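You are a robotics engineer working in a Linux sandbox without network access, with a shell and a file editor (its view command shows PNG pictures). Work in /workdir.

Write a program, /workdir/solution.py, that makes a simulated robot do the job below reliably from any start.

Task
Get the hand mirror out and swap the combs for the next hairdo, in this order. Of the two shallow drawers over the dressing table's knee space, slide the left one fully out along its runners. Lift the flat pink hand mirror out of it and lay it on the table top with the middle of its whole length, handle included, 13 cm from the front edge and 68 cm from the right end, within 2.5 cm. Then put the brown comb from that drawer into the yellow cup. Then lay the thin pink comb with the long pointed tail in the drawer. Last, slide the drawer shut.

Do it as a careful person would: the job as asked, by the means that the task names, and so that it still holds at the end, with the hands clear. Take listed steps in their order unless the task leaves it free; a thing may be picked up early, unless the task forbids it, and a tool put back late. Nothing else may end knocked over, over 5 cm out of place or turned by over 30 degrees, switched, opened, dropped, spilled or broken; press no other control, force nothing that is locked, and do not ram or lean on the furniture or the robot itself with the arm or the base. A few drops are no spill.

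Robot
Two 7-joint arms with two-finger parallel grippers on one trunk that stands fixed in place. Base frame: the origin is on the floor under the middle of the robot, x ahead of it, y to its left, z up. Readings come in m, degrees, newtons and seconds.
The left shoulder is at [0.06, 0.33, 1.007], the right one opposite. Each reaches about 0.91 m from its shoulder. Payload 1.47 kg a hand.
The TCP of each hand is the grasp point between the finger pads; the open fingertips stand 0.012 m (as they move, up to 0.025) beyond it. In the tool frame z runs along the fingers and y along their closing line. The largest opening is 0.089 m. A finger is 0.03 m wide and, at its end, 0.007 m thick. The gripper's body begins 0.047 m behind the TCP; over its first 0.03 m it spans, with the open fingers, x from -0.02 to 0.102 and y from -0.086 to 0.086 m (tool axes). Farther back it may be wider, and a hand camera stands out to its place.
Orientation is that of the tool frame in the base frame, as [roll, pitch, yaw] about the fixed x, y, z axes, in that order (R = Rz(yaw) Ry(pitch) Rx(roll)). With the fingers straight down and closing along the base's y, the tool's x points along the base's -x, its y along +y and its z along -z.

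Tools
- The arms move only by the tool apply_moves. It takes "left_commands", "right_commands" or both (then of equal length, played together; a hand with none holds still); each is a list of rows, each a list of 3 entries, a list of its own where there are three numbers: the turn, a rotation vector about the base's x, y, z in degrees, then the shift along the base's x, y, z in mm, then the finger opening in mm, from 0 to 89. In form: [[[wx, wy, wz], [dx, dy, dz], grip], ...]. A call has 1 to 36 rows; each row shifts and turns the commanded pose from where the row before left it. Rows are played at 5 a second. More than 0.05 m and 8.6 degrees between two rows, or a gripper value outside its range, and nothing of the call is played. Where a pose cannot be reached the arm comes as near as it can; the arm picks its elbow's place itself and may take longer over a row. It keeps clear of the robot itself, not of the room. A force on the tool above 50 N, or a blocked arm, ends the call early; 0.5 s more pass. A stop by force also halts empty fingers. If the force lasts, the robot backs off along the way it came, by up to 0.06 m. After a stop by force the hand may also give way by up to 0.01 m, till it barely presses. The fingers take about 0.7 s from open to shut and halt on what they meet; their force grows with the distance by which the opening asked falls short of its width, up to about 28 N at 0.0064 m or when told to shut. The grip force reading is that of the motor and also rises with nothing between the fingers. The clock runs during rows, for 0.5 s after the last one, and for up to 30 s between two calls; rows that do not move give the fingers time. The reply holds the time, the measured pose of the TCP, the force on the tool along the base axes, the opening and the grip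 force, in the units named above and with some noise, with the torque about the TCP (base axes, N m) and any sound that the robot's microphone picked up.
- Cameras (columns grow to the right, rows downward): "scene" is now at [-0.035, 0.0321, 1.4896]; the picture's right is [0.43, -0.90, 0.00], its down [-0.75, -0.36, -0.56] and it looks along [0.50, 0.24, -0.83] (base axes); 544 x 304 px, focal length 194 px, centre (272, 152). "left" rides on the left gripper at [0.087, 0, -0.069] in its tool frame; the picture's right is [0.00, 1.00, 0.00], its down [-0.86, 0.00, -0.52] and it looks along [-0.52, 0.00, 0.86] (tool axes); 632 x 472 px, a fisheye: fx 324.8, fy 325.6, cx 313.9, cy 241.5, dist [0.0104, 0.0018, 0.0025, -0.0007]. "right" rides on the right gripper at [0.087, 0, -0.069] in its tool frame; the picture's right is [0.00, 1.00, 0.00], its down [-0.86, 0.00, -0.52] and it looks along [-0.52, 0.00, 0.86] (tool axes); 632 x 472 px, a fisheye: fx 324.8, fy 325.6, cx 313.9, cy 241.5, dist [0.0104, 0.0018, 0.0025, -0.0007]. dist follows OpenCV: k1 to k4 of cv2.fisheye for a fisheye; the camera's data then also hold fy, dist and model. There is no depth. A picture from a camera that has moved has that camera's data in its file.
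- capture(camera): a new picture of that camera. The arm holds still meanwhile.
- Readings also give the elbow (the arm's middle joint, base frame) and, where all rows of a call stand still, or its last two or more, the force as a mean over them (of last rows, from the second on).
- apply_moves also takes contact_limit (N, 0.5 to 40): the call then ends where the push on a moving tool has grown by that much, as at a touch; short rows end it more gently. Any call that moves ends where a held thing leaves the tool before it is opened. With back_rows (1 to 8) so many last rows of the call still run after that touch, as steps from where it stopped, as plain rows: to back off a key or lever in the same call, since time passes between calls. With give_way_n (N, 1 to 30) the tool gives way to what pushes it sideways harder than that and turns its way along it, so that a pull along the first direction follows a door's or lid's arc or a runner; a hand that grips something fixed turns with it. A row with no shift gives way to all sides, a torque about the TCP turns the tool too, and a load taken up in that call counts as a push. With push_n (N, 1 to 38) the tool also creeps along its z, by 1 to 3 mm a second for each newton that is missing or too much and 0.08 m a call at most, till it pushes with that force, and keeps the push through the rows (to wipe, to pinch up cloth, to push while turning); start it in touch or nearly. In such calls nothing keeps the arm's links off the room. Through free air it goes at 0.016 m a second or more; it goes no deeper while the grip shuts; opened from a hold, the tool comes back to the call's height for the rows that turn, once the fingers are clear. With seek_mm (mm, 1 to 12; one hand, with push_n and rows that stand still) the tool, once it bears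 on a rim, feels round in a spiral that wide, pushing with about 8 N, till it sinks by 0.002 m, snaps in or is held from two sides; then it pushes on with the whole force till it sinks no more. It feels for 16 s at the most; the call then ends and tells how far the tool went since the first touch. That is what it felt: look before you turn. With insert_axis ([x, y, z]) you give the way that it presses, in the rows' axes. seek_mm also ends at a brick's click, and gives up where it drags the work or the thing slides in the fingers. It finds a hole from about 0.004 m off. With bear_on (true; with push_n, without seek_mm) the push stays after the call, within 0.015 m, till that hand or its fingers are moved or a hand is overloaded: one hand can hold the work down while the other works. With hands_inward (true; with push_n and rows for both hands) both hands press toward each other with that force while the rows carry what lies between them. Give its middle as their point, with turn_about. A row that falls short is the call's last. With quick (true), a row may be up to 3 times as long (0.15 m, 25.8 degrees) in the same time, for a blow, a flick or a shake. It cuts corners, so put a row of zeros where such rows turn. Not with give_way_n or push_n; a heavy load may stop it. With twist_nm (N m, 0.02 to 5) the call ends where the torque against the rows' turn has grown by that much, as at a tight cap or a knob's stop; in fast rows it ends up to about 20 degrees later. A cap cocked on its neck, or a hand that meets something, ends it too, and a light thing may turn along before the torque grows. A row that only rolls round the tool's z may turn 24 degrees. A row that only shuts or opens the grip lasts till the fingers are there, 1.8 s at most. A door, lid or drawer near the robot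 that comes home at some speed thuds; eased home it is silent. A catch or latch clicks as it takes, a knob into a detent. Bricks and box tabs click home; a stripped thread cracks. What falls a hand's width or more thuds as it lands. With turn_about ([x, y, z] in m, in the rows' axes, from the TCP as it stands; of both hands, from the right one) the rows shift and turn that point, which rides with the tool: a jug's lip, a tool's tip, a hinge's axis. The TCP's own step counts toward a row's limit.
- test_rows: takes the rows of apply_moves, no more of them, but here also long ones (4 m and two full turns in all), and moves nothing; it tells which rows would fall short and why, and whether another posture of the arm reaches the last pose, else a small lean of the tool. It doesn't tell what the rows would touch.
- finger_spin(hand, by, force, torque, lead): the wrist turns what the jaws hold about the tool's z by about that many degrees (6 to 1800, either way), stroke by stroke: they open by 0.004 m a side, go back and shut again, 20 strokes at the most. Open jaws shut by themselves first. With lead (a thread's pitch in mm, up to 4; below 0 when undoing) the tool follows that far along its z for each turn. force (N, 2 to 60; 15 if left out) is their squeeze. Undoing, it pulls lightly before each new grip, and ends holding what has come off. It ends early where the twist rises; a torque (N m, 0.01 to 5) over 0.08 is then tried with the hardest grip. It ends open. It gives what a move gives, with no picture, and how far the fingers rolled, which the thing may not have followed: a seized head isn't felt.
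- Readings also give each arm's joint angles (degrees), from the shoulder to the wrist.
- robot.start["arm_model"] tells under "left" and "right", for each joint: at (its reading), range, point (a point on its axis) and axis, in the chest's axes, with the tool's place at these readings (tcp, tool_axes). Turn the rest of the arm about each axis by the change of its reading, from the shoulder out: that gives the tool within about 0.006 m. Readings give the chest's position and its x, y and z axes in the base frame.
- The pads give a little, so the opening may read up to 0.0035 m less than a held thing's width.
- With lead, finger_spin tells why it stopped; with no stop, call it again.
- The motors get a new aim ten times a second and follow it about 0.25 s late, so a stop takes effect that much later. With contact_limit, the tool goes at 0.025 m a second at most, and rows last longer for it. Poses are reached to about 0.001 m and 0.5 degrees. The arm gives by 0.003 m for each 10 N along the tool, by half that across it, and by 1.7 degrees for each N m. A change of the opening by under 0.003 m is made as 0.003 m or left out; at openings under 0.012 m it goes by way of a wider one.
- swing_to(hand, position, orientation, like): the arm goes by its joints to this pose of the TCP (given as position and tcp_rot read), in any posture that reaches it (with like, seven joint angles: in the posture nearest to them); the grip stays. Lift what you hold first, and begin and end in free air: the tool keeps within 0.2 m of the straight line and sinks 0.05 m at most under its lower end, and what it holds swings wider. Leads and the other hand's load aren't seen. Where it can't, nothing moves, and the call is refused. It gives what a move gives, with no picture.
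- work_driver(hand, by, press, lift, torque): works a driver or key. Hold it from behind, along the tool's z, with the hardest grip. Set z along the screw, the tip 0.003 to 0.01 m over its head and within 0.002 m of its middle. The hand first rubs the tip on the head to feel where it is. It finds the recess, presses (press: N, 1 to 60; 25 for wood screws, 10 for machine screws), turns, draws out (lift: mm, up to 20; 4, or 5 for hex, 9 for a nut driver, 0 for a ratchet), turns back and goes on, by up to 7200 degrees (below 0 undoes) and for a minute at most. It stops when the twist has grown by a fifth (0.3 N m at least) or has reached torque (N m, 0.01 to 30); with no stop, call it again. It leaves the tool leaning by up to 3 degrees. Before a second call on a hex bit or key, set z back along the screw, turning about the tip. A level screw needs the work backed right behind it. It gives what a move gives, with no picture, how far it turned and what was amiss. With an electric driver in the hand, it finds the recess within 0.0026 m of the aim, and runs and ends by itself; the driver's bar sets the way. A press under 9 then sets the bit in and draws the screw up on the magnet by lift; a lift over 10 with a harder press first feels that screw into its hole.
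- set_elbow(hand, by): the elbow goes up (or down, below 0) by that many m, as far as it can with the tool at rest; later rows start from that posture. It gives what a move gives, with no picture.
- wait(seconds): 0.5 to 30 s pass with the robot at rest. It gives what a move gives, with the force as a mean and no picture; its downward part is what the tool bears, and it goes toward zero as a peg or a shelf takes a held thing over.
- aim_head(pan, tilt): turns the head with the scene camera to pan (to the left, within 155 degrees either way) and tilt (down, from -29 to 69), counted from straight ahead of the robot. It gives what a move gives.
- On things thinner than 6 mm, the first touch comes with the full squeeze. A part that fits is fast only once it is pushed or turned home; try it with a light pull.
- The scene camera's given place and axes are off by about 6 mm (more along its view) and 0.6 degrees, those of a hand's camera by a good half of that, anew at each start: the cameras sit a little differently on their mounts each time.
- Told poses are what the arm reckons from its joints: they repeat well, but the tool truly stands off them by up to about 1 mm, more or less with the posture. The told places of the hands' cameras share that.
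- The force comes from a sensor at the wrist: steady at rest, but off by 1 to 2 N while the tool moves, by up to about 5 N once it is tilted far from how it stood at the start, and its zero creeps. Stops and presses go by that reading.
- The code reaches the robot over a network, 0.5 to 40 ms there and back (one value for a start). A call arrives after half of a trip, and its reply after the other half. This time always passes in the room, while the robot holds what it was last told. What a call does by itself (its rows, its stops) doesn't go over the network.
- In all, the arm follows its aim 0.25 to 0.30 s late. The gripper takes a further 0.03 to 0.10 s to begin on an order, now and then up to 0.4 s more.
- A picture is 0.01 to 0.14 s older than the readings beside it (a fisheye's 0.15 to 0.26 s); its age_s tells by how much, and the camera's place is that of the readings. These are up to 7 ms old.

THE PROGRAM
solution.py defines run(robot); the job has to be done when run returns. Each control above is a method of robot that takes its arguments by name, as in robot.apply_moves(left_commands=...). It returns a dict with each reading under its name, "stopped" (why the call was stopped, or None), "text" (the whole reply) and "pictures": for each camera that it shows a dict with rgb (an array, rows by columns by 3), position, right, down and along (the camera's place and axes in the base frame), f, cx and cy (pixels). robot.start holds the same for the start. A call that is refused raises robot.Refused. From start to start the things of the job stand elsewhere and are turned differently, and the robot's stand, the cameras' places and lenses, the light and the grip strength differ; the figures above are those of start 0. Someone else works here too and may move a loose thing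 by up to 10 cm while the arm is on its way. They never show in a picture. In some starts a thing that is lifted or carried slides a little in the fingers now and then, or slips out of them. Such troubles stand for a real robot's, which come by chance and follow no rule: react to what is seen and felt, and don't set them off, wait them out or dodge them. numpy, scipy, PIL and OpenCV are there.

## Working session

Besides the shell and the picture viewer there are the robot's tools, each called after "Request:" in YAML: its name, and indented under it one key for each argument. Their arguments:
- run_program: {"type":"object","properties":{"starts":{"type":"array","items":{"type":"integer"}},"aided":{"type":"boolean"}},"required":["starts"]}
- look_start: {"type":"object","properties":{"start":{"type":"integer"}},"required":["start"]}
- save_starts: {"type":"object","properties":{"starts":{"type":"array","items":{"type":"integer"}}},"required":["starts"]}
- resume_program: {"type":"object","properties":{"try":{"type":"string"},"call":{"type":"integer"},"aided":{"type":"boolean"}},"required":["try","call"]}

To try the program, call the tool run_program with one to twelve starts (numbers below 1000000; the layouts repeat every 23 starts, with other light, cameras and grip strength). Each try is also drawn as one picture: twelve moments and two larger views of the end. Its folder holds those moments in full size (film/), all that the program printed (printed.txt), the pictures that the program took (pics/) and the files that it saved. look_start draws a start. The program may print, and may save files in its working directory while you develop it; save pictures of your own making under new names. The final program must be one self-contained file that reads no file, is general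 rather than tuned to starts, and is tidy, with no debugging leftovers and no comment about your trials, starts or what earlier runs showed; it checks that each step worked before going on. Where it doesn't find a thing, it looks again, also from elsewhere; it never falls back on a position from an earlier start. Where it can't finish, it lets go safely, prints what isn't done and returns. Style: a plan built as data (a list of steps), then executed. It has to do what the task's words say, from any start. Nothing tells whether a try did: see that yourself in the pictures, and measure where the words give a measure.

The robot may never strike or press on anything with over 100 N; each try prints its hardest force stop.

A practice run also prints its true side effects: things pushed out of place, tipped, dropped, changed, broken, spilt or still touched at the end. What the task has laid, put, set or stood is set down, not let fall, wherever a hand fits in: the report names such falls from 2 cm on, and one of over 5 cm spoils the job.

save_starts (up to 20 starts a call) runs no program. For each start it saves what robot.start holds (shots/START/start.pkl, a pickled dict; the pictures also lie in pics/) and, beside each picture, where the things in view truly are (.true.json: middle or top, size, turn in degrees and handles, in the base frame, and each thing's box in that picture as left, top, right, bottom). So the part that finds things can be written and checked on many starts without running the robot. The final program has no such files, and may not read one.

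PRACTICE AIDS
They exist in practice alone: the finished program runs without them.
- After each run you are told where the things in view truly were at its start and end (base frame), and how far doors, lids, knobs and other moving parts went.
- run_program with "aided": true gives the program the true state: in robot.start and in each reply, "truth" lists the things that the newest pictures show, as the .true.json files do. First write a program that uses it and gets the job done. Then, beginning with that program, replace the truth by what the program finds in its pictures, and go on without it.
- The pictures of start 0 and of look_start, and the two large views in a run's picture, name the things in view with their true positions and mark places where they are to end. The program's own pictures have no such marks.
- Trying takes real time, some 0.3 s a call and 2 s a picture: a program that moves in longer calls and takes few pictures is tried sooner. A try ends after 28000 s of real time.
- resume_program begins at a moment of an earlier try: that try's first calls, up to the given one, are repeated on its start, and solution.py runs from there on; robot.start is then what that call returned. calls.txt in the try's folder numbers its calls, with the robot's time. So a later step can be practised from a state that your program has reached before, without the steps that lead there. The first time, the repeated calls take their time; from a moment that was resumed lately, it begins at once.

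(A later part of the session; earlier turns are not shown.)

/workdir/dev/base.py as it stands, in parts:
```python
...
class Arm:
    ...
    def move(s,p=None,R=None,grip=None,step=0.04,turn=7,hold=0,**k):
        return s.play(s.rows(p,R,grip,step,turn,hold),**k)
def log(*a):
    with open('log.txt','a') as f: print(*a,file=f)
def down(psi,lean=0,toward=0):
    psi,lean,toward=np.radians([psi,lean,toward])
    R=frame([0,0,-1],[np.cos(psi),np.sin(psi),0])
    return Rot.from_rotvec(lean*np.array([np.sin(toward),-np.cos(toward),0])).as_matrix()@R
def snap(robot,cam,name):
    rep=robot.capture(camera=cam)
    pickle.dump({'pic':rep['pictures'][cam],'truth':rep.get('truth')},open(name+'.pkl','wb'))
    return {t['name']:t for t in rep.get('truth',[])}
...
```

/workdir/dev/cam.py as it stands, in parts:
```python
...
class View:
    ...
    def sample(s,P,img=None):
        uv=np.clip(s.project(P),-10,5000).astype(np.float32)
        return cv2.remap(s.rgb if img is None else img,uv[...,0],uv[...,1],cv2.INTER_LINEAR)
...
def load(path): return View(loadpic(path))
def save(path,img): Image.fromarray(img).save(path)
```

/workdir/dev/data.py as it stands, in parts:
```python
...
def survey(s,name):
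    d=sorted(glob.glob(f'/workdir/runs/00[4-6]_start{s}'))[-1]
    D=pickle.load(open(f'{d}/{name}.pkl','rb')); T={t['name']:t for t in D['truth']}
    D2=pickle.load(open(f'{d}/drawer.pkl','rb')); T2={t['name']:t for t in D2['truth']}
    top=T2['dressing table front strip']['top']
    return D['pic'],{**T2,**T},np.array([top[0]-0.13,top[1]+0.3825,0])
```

```bash
cd /workdir
cat >> dev/base.py <<'E'
def tip(w): return .012+np.sqrt(.0547**2-(.035-(.089-w)/2)**2)-.042
E
cat dev/base.py > solution.py; cat >> solution.py <<'E'
def run(robot):
    A=Arm(robot,'right'); T=snap(robot,'right','d0')
    top=T['dressing table front strip']['top']; e=np.array([top[0]-0.13,top[1]+0.3825,0])
    def touch(name,d):
        r=A.move(A.p+d,step=0.002,contact_limit=3); log('TOUCH',name,np.round(A.p-e,4),A.f,bool(r['stopped']))
    def show(T,n): log(n,{k:v for k,v in T.get(n,{}).items() if k in('centre','yaw','tilt','foot_top_z')})
    A.move(e+[-0.1,-0.135,0.77],grip=0); touch('walltop',[0,0,-0.07]); A.move(A.p+[0,0,0.06])
    m=np.array(T['hand mirror']['centre'])
    A.move([m[0],m[1]+0.03,0.8],down(90),45); A.move([m[0],m[1]+0.03,0.8],down(-10)); A.move([m[0],m[1]+0.03,0.75],down(-90)); snap(robot,'right','m0')
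    A.move([m[0],m[1]+0.03,0.682]); touch('floor',[0,0,-0.02]); snap(robot,'right','m1'); A.move(A.p+[0,0,0.003]); A.move(grip=0)
    A.move(A.p+[0,0,0.14],step=0.015); show(snap(robot,'right','m2'),'hand mirror'); log(A.open,A.f)
    A.move(e+[0.0,-0.1,0.815],step=0.02);  A.move(e+[0.13,-0.25,0.815],step=0.02); A.move(A.p-[0,0,0.02]); touch('put',[0,0,-0.03]); A.move(grip=45); A.move(A.p+[0,0,0.08]);  show(snap(robot,'right','m3'),'hand mirror')
    A.move(e+[-0.15,0,0.85],down(0),50)
    c=np.array(T['comb']['centre']); R=down(0,55,0)
    off=R@[-0.015,0,tip(0.05)]
    p=np.array([c[0]-0.004,c[1],0.654])-off
    A.move(p+[-0.08,0,0.06],R); snap(robot,'right','d1')
    A.move(p+[-0.03,0,0.012]); A.move(p+[0,0,0.008],contact_limit=4); snap(robot,'right','d2')
    touch('comb',[0,0,-0.02])
    A.move(A.p+[0,0,-0.0015],hold=2); log('PRESS',A.p+off-e,A.f)
    for i in range(3):
        A.move(A.p+[-0.05,0,0],step=0.008,hold=2); log('AFTER',A.p+off-e,A.f); show(snap(robot,'right','d3'),'comb')
    A.move(A.p+[0,0,0.1]); T=snap(robot,'right','d3'); show(T,'comb')
    c=np.array(T['comb']['centre']); yaw=(T['comb']['yaw']%180); u=np.array([np.cos(np.radians(yaw)),np.sin(np.radians(yaw)),0])
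    if c[0]-e[0]>-0.08: return
    R=down(yaw,30,yaw); off=R@[-0.015,0,tip(0.056)]; p=c-u*0.06-off-[0,0,0.002]
    A.move(p+[0,0,0.1],R,56); snap(robot,'right','c0'); A.move(p+[0,0,0.008]); touch('floor',[0,0,-0.02]); snap(robot,'right','c1')
    A.move(A.p+[0,0,0.0019]); A.move(grip=0,hold=2); log(A.open,A.f,A.p-e)
    A.move(A.p+[0,0,0.14],step=0.015); show(snap(robot,'right','c2'),'comb'); log(A.open,A.f)
    A.move(A.p+[0,0,0.1],down(yaw,-60,yaw)); show(snap(robot,'right','c3'),'comb'); log(A.open,A.f)
E
```

```text
(no output)
```

Request:
resume_program:
  try: "006_start19"
  call: 21
  aided: true

```text
start 19: the program ran to its end; ended at 111 s after 49 calls; force stops 0; side effects: hand mirror on the floor; pocket comb is still touched; hand mirror was dropped, not set down; picture: runs/009_start19/film.png
truly, at the start (base frame, m): left shallow drawer middle [0.764, 0.132, 0.665], slid to 0.0 (shut 0.0, open 0.32); dressing table front strip top [0.73, -0.25, 0.76], turned -90.0 degrees; plastic cup middle [0.753, 0.165, 0.81], turned -89.0 degrees; pink tail comb middle [0.647, 0.197, 0.762], turned -95.0 degrees; tablet power button middle [0.51, 0.473, 0.951], slid to -0.0 (shut 0.0, open 0.001); grey tablet middle [0.455, 0.475, 0.856], turned -40.0 degrees; tray release button middle [0.397, 0.372, 0.74], slid to -0.0 (shut 0.0, open 0.006); grey tablet stand middle [0.452, 0.471, 0.813], turned -40.0 degrees
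truly, at the end (base frame, m): left shallow drawer middle [0.444, 0.132, 0.665], slid to 0.32 (shut 0.0, open 0.32); hand mirror middle [0.824, -0.112, 0.006], turned -116.0 degrees; dressing table front strip top [0.73, -0.25, 0.76], turned -90.0 degrees; comb middle [0.456, 0.09, 0.802], turned 87.0 degrees; plastic cup middle [0.753, 0.165, 0.81], turned -89.0 degrees; pink tail comb middle [0.647, 0.197, 0.762], turned -95.0 degrees; left shallow drawer tray top [0.502, 0.132, 0.65], turned -90.0 degrees; tablet power button middle [0.51, 0.473, 0.951], slid to -0.0 (shut 0.0, open 0.001); tray release button middle [0.397, 0.372, 0.74], slid to -0.0 (shut 0.0, open 0.006); grey tablet middle [0.455, 0.475, 0.856], turned -40.0 degrees; grey tablet stand middle [0.452, 0.471, 0.813], turned -40.0 degrees; pink hair bobble middle [0.875, 0.05, 0.764], turned -80.0 degrees; yellow hair bobble middle [0.88, -0.015, 0.764], turned -105.0 degrees; right shallow drawer middle [0.764, -0.193, 0.665], slid to -0.0 (shut 0.0, open 0.32); pink elastic middle [0.891, 0.053, 0.763]
truly, parts that move: left shallow drawer slides from 0 (shut) to 320 (open) mm: 0 at the start, 0 to 320 on the way, 320 at the end; tablet power button slides from 0 (shut) to 1 (open) mm: -0 at the start, -0 to -0 on the way, -0 at the end; tray release button slides from 0 (shut) to 6 (open) mm: -0 at the start, -0 to -0 on the way, -0 at the end; high chair tray slides from 0 (shut) to 70 (open) mm: 0 at the start, 0 to 0 on the way, 0 at the end; right shallow drawer slides from 0 (shut) to 320 (open) mm: 0 at the start, 0 to 0 on the way, -0 at the end
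```

```bash
cd /workdir; d=$(ls -d runs/* | tail -1); echo $d; grep -v '^   ' $d/log.txt; tail -6 $d/log.txt | grep '^   '| cut -c1-250; cat > pk.py <<'E'
import sys,pickle,numpy as np,os
from PIL import Image
d=sys.argv[1]; n=int(sys.argv[2]); sc=float(sys.argv[3])
ims=[Image.fromarray(pickle.load(open(f'{d}/{k}.pkl','rb'))['pic']['rgb']) for k in sys.argv[4:] if os.path.exists(f'{d}/{k}.pkl')]
w,h=int(632*sc),int(472*sc)
W=Image.new('RGB',(w*n,h*((len(ims)+n-1)//n)))
for i,m in enumerate(ims): W.paste(m.resize((w,h),Image.LANCZOS),(w*(i%n),h*(i//n)))
W.save('/workdir/pics/a.png')
E
python3 pk.py $d 3 0.7 m0 m2 m3 d2 c0 c2
```

```text
runs/009_start19
TOUCH walltop [-0.0999 -0.1347  0.7316] [0.  0.  0.2] True
TOUCH floor [-0.158   0.0345  0.6735] [-0.2  0.2  0.7] True
hand mirror {'centre': [0.442, 0.14, 0.779], 'yaw': -91.0, 'tilt': 23, 'foot_top_z': [0.728, 0.83]}
0.0216 [-0.1  0.  -1.8]
TOUCH put [ 0.0014 -0.1026  0.7842] [-0.3 -0.2  0.3] True
hand mirror {'centre': [0.824, -0.112, 0.006], 'yaw': -116.0, 'tilt': 0, 'foot_top_z': [0.0, 0.012]}
TOUCH comb [-0.0117 -0.0142  0.6786] [-0.6 -0.4  1.1] True
PRESS [-0.00180714 -0.0151      0.65323135] [-0.3  0.4  3. ]
AFTER [-0.05140714 -0.0152      0.65293135] [ 0.5 -0.4  4.3]
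comb {'centre': [0.556, 0.117, 0.652], 'yaw': 85.0, 'tilt': 0, 'foot_top_z': [0.65, 0.654]}
AFTER [-0.10120714 -0.0153      0.65313135] [ 1.  -0.4  5.3]
comb {'centre': [0.509, 0.117, 0.652], 'yaw': 86.0, 'tilt': 0, 'foot_top_z': [0.65, 0.654]}
AFTER [-0.15060714 -0.0151      0.65323135] [ 1.2 -0.5  5.4]
comb {'centre': [0.462, 0.117, 0.652], 'yaw': 86.0, 'tilt': 0, 'foot_top_z': [0.65, 0.654]}
comb {'centre': [0.46, 0.116, 0.652], 'yaw': 86.0, 'tilt': 0, 'foot_top_z': [0.65, 0.654]}
TOUCH floor [-0.1441 -0.0742  0.676 ] [ 0.2 -0.1  0.5] True
0.04 [ 0.4 -0.2  0.2] [-0.1444 -0.0746  0.6778]
comb {'centre': [0.462, 0.117, 0.792], 'yaw': 87.0, 'tilt': 0, 'foot_top_z': [0.79, 0.795]}
0.04 [ 0.3  0.2 -0.2]
comb {'centre': [0.456, 0.09, 0.802], 'yaw': 87.0, 'tilt': 34, 'foot_top_z': [0.75, 0.853]}
0.04 [0.1 0.  0.2]
   right t 108.6 p [0.456  0.0581 0.8183] [-179.9, -30.0, 86.0] f [ 0.3  0.2 -0.2] tq [-0.02, 0.04, 0.03] open 0.04 27.6 q [21.9, 39.7, 11.7, 91.0, -150.2, -36.2, 101.8] stop None []
   right t 110.5 p [0.4543 0.0563 0.8564] [-179.9, 4.5, 86.2] f [0.1 0.  0.2] tq [0.01, 0.01, 0.0] open 0.04 27.7 q [49.1, 72.6, -23.2, 22.8, -161.1, -89.5, 134.2] stop None []
```

View /workdir/pics/a.png

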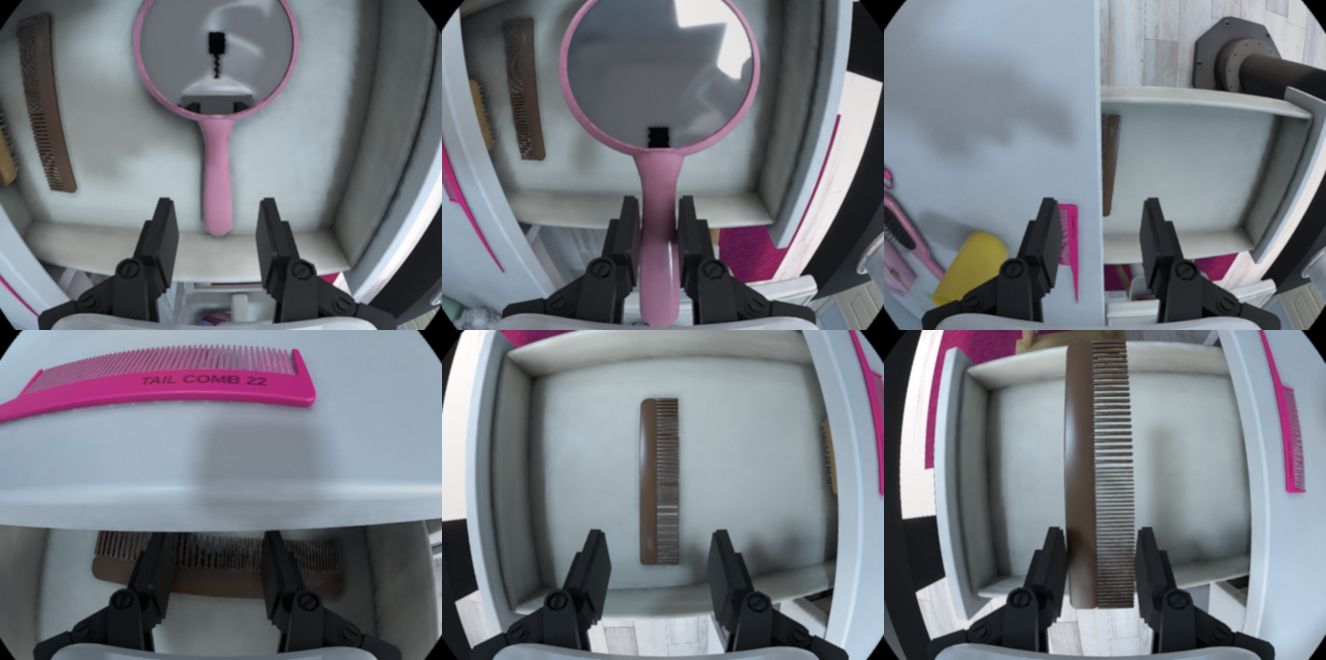

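```bash
cd /workdir
cat dev/base.py > solution.py; cat >> solution.py <<'E'
def run(robot):
    A=Arm(robot,'right'); T=snap(robot,'right','d0')
    top=T['dressing table front strip']['top']; e=np.array([top[0]-0.13,top[1]+0.3825,0])
    def show(T,n): return {k:v for k,v in T.get(n,{}).items() if k in('centre','yaw','tilt')}
    m=np.array(T['hand mirror']['centre'])
    A.move([m[0],m[1]+0.03,0.8],down(90),45); A.move([m[0],m[1]+0.03,0.8],down(-10)); A.move([m[0],m[1]+0.03,0.75],down(-90))
    for off in (0.014,0.017,0.02,0.023,0.026,0.03,0.045,0.06,0.075):
        M=snap(robot,'right','m0')['hand mirror']; m=np.array(M['centre']); a=np.radians(M['yaw']); u=np.array([np.cos(a),np.sin(a),0])
        p=m-u*off; p[2]=0.6755
        A.move(p+[0,0,0.03],down(M['yaw']),36); r=A.move(p,step=0.004,contact_limit=4); A.move(grip=0,hold=2); w=A.open; z=A.p[2]
        A.move(A.p+[0,0,0.06],step=0.008); a=show(snap(robot,'right',f'm{off}'),'hand mirror'); r=robot.wait(seconds=5); b=show(snap(robot,'right','m2'),'hand mirror')
        log(off,z,w,A.open,r['right_grasp_force'],r['right_contact_force'],r['right_torque'],a,b)
        A.move(p+[0,0,0.0005],step=0.008); A.move(grip=36); A.move(p+[0,0,0.06])
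E
```

```text
(no output)
```

Request:
resume_program:
  try: "006_start19"
  call: 21
  aided: true

```text
start 19: the program ran to its end; ended at 211 s after 103 calls; force stops 0; side effects: none; picture: runs/010_start19/film.png
truly, at the start (base frame, m): left shallow drawer middle [0.764, 0.132, 0.665], slid to 0.0 (shut 0.0, open 0.32); dressing table front strip top [0.73, -0.25, 0.76], turned -90.0 degrees; plastic cup middle [0.753, 0.165, 0.81], turned -89.0 degrees; pink tail comb middle [0.647, 0.197, 0.762], turned -95.0 degrees; tablet power button middle [0.51, 0.473, 0.951], slid to -0.0 (shut 0.0, open 0.001); grey tablet middle [0.455, 0.475, 0.856], turned -40.0 degrees; tray release button middle [0.397, 0.372, 0.74], slid to -0.0 (shut 0.0, open 0.006); grey tablet stand middle [0.452, 0.471, 0.813], turned -40.0 degrees
truly, at the end (base frame, m): left shallow drawer middle [0.444, 0.132, 0.665], slid to 0.32 (shut 0.0, open 0.32); hand mirror middle [0.443, 0.132, 0.656], turned -95.0 degrees; comb middle [0.602, 0.118, 0.652], turned 85.0 degrees; plastic cup middle [0.753, 0.165, 0.81], turned -89.0 degrees; pink tail comb middle [0.647, 0.197, 0.762], turned -95.0 degrees; left shallow drawer tray top [0.502, 0.132, 0.65], turned -90.0 degrees; tray release button middle [0.397, 0.372, 0.74], slid to -0.0 (shut 0.0, open 0.006); nail brush middle [0.675, 0.132, 0.667], turned -90.0 degrees; tablet power button middle [0.51, 0.473, 0.951], slid to -0.0 (shut 0.0, open 0.001); grey tablet stand middle [0.452, 0.471, 0.813], turned -40.0 degrees; grey tablet middle [0.455, 0.475, 0.856], turned -40.0 degrees; high chair tray middle [0.399, 0.528, 0.741], slid to 0.0 (shut 0.0, open 0.07)
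truly, parts that move: left shallow drawer slides from 0 (shut) to 320 (open) mm: 0 at the start, 0 to 320 on the way, 320 at the end; tablet power button slides from 0 (shut) to 1 (open) mm: -0 at the start, -0 to -0 on the way, -0 at the end; tray release button slides from 0 (shut) to 6 (open) mm: -0 at the start, -0 to -0 on the way, -0 at the end; high chair tray slides from 0 (shut) to 70 (open) mm: 0 at the start, 0 to 0 on the way, 0 at the end
```

Request:
resume_program:
  try: "006_start18"
  call: 21
  aided: true

```text
start 18: the program ran to its end; ended at 203 s after 103 calls; force stops 0; side effects: none; picture: runs/011_start18/film.png
truly, at the start (base frame, m): left shallow drawer middle [0.814, 0.082, 0.665], slid to 0.0 (shut 0.0, open 0.32); dressing table front strip top [0.78, -0.3, 0.76], turned -90.0 degrees; plastic cup middle [0.782, 0.122, 0.81], turned 112.0 degrees; pink tail comb middle [0.848, 0.18, 0.762], turned 90.0 degrees; tablet power button middle [0.559, 0.423, 0.951], slid to -0.0 (shut 0.0, open 0.001); grey tablet middle [0.505, 0.425, 0.856], turned -39.0 degrees; tray release button middle [0.447, 0.322, 0.74], slid to -0.0 (shut 0.0, open 0.006); grey tablet stand middle [0.502, 0.421, 0.813], turned -39.0 degrees; high chair tray middle [0.449, 0.478, 0.741], slid to 0.0 (shut 0.0, open 0.07)
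truly, at the end (base frame, m): left shallow drawer middle [0.494, 0.082, 0.665], slid to 0.32 (shut 0.0, open 0.32); hand mirror middle [0.438, 0.072, 0.656], turned -90.0 degrees; dressing table front strip top [0.78, -0.3, 0.76], turned -90.0 degrees; comb middle [0.592, 0.06, 0.652], turned 79.0 degrees; plastic cup middle [0.782, 0.122, 0.81], turned 112.0 degrees; pink tail comb middle [0.848, 0.18, 0.762], turned 90.0 degrees; left shallow drawer tray top [0.552, 0.083, 0.65], turned -90.0 degrees; tray release button middle [0.447, 0.322, 0.74], slid to -0.0 (shut 0.0, open 0.006); nail brush middle [0.712, 0.082, 0.667], turned -90.0 degrees; grey tablet stand middle [0.502, 0.421, 0.813], turned -39.0 degrees; grey tablet middle [0.505, 0.425, 0.856], turned -39.0 degrees; high chair tray middle [0.449, 0.478, 0.741], slid to 0.0 (shut 0.0, open 0.07)
truly, parts that move: left shallow drawer slides from 0 (shut) to 320 (open) mm: 0 at the start, 0 to 320 on the way, 320 at the end; tablet power button slides from 0 (shut) to 1 (open) mm: -0 at the start, -0 to -0 on the way, -0 at the end; tray release button slides from 0 (shut) to 6 (open) mm: -0 at the start, -0 to -0 on the way, -0 at the end; high chair tray slides from 0 (shut) to 70 (open) mm: 0 at the start, 0 to 0 on the way, 0 at the end; right shallow drawer slides from 0 (shut) to 320 (open) mm: 0 at the start, 0 to 0 on the way, 0 at the end; pink claw clip jaw turns from 0 (shut) to 58 (open) degrees: -0 at the start, -0 to -0 on the way, -0 at the end
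```

```bash
cd /workdir; for d in $(ls -d runs/* | tail -2); do echo $d; grep -v '^   ' $d/log.txt; done
```

```text
runs/010_start19
0.014 0.6751 0.0268 0.0268 28.1 [0.0, 0.1, -1.6] [0.08, 0.0, 0.01] {'centre': [0.443, 0.136, 0.716], 'yaw': -90.0, 'tilt': 0} {'centre': [0.443, 0.137, 0.716], 'yaw': -90.0, 'tilt': 1}
0.017 0.6762 0.0252 0.0252 28.0 [0.0, -0.1, -1.5] [0.1, -0.01, 0.0] {'centre': [0.444, 0.136, 0.716], 'yaw': -91.0, 'tilt': 0} {'centre': [0.444, 0.137, 0.716], 'yaw': -91.0, 'tilt': 0}
0.02 0.6761 0.022 0.022 27.7 [0.0, 0.1, -1.5] [0.08, 0.0, 0.01] {'centre': [0.444, 0.136, 0.715], 'yaw': -92.0, 'tilt': 2} {'centre': [0.444, 0.136, 0.715], 'yaw': -92.0, 'tilt': 3}
0.023 0.675 0.0212 0.0212 28.3 [0.1, 0.1, -1.5] [0.09, 0.01, 0.01] {'centre': [0.444, 0.132, 0.714], 'yaw': -92.0, 'tilt': 0} {'centre': [0.444, 0.132, 0.714], 'yaw': -92.0, 'tilt': 0}
0.026 0.6753 0.0212 0.0212 27.7 [0.1, -0.2, -1.6] [0.13, 0.02, 0.01] {'centre': [0.445, 0.132, 0.716], 'yaw': -92.0, 'tilt': 0} {'centre': [0.445, 0.133, 0.716], 'yaw': -92.0, 'tilt': 0}
0.03 0.676 0.0216 0.0216 27.5 [0.1, 0.0, -1.5] [0.11, 0.01, 0.01] {'centre': [0.446, 0.134, 0.704], 'yaw': -93.0, 'tilt': 16} {'centre': [0.446, 0.134, 0.704], 'yaw': -93.0, 'tilt': 16}
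0.045 0.6749 0.0232 0.0232 27.8 [0.1, -0.2, -1.5] [0.15, 0.01, 0.01] {'centre': [0.445, 0.135, 0.699], 'yaw': -94.0, 'tilt': 17} {'centre': [0.445, 0.135, 0.698], 'yaw': -94.0, 'tilt': 17}
0.06 0.675 0.0252 0.0252 27.8 [0.1, 0.0, -0.4] [0.03, 0.02, 0.01] {'centre': [0.446, 0.136, 0.693], 'yaw': -94.0, 'tilt': 19} {'centre': [0.446, 0.136, 0.692], 'yaw': -94.0, 'tilt': 19}
0.075 0.6749 0.0265 0.0265 27.5 [0.1, 0.4, -0.2] [-0.01, 0.01, 0.03] {'centre': [0.443, 0.136, 0.69], 'yaw': -94.0, 'tilt': 17} {'centre': [0.443, 0.136, 0.69], 'yaw': -94.0, 'tilt': 17}
runs/011_start18
0.014 0.6751 0.0261 0.0211 20.0 [-0.2, -0.1, -1.9] [0.11, -0.03, 0.0] {'centre': [0.436, 0.076, 0.715], 'yaw': -90.0, 'tilt': 28} {'centre': [0.436, 0.076, 0.715], 'yaw': -90.0, 'tilt': 28}
0.017 0.6748 0.0238 0.0211 19.7 [-0.5, -0.1, -2.3] [0.09, -0.08, 0.0] {'centre': [0.435, 0.069, 0.714], 'yaw': -90.0, 'tilt': 26} {'centre': [0.435, 0.07, 0.714], 'yaw': -90.0, 'tilt': 26}
0.02 0.6748 0.0228 0.0215 19.6 [-0.3, -0.1, -2.1] [0.09, -0.04, -0.01] {'centre': [0.436, 0.069, 0.714], 'yaw': -90.0, 'tilt': 21} {'centre': [0.437, 0.069, 0.714], 'yaw': -90.0, 'tilt': 21}
0.023 0.6759 0.0208 0.0208 20.1 [-0.2, -0.3, -1.3] [0.02, 0.01, -0.02] {'centre': [0.437, 0.073, 0.7], 'yaw': -90.0, 'tilt': 23} {'centre': [0.437, 0.074, 0.7], 'yaw': -90.0, 'tilt': 23}
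0.026 0.6752 0.0211 0.0211 19.7 [-0.3, 0.3, -1.3] [-0.03, -0.05, -0.01] {'centre': [0.438, 0.074, 0.7], 'yaw': -90.0, 'tilt': 23} {'centre': [0.438, 0.074, 0.7], 'yaw': -90.0, 'tilt': 23}
0.03 0.675 0.0215 0.0215 19.9 [-0.1, -0.4, -1.1] [0.0, -0.04, 0.01] {'centre': [0.437, 0.073, 0.699], 'yaw': -90.0, 'tilt': 23} {'centre': [0.437, 0.073, 0.699], 'yaw': -90.0, 'tilt': 22}
0.045 0.6748 0.0238 0.0238 20.6 [-0.2, 0.1, -0.6] [-0.01, -0.05, 0.0] {'centre': [0.438, 0.075, 0.696], 'yaw': -90.0, 'tilt': 21} {'centre': [0.438, 0.075, 0.695], 'yaw': -90.0, 'tilt': 20}
0.06 0.6762 0.0251 0.0251 19.7 [-0.4, 0.0, -1.1] [0.01, -0.06, -0.01] {'centre': [0.439, 0.075, 0.692], 'yaw': -90.0, 'tilt': 19} {'centre': [0.439, 0.075, 0.692], 'yaw': -90.0, 'tilt': 18}
0.075 0.6759 0.0264 0.0264 20.2 [-0.4, 0.0, -1.0] [0.01, -0.06, -0.02] {'centre': [0.438, 0.075, 0.69], 'yaw': -90.0, 'tilt': 17} {'centre': [0.439, 0.075, 0.69], 'yaw': -90.0, 'tilt': 17}
```

```bash
cd /workdir
python3 - <<'E'
import sys,glob; sys.path[:0]=['/workdir/dev','/workdir']
from cam import *; from data import *
def patch(v,t,z,res=0.0004,W=0.07):
    a=np.radians(t['yaw']); u=np.array([np.cos(a),np.sin(a),0]); w=np.array([-u[1],u[0],0])
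    B,A=np.meshgrid(np.arange(W,-W,-res),np.arange(-0.13,0.13,res),indexing='ij')
    c=np.array(t['centre']); c[2]=z
    return v.sample(c+A[...,None]*u+B[...,None]*w)
def grid(im,W):
    im=im.copy()
    for k in range(-12,13,2):
        c=int((k*0.01+0.13)/0.0004); r=int((W-k*0.01)/0.0004)
        im[::5,c]=(0,0,255) if k else (0,200,0)
        if 0<=r<im.shape[0]: im[r,::5]=(0,0,255) if k else (0,200,0)
    return im
def one(f,n,z,W):
    D=pickle.load(open(f,'rb')); T={t['name']:t for t in D['truth']}; return grid(patch(View(D['pic']),T[n],z,W=W),W)
def av(name,n,z,W):
    return grid(np.median([patch(View(survey(s,name)[0]),survey(s,name)[1][n],z,W=W) for s in range(23)],0).astype(np.uint8),W)
L=np.vstack([one('runs/009_start19/m0.pkl','hand mirror',0.658,0.07),one('runs/009_start19/c0.pkl','comb',0.653,0.03),one('runs/006_start19/table.pkl','pink tail comb',0.763,0.03)])
R=np.vstack([av('drawer','hand mirror',0.658,0.07),av('drawer','comb',0.653,0.03),av('table','pink tail comb',0.763,0.03)])
tb=np.hstack([survey(s,'table')[0]['rgb'] for s in (11,18)]); tb=np.pad(tb,((0,0),(0,L.shape[1]*2-tb.shape[1]),(0,0)))
save('pics/a.png',np.vstack([np.hstack([L,R]),tb]))
def col(name,n,z,a,b,bg):
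    out=[]
    for s in range(23):
        p,T,e=survey(s,name); im=patch(View(p),T[n],z,0.001).astype(float)
        l=np.log(im+8); w=np.median(l[im.sum(2)>=np.median(im.sum(2))],0); d=cv2.GaussianBlur(l-w,(0,0),1)
        reg=d[70-b[1]:70-b[0],130+a[0]:130+a[1]].reshape(-1,3); f=np.stack([reg[:,0]-reg[:,1],reg[:,2]-reg[:,1],reg[:,1]],1)
        f=f[f[:,0]>=np.quantile(f[:,0],bg)]
        out.append(np.median(f,0))
    out=np.array(out); print(n,a,b,'R-G,B-G,G min',out.min(0).round(2),'med',np.median(out,0).round(2),'max',out.max(0).round(2))
col('drawer','hand mirror',0.658,(-100,-20),(-8,8),0.2); col('drawer','hand mirror',0.658,(50,70),(45,65),0.75)
col('drawer','comb',0.653,(-70,70),(0,20),0.5); col('drawer','comb',0.653,(-70,70),(-14,-4),0.0)
col('table','pink tail comb',0.763,(20,100),(-16,16),0.7); col('table','pink tail comb',0.763,(-80,-40),(-18,18),0.92)
E
```

```text
hand mirror (-100, -20) (-8, 8) R-G,B-G,G min [ 0.28  0.14 -0.34] med [ 0.32  0.16 -0.28] max [ 0.34  0.18 -0.19]
hand mirror (50, 70) (45, 65) R-G,B-G,G min [ 0.19  0.11 -0.86] med [ 0.24  0.14 -0.49] max [ 0.28  0.17 -0.28]
comb (-70, 70) (0, 20) R-G,B-G,G min [ 0.11 -0.17 -1.1 ] med [ 0.2  -0.12 -0.92] max [ 0.23 -0.02 -0.82]
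comb (-70, 70) (-14, -4) R-G,B-G,G min [ 0.04 -0.06 -1.13] med [ 0.09 -0.04 -0.89] max [ 0.11 -0.02 -0.63]
pink tail comb (20, 100) (-16, 16) R-G,B-G,G min [ 0.51  0.23 -1.41] med [ 1.23  0.73 -1.29] max [ 1.38  0.87 -0.62]
pink tail comb (-80, -40) (-18, 18) R-G,B-G,G min [ 0.23 -1.1  -1.26] med [ 0.99  0.54 -1.06] max [ 1.24  0.77 -0.39]
```

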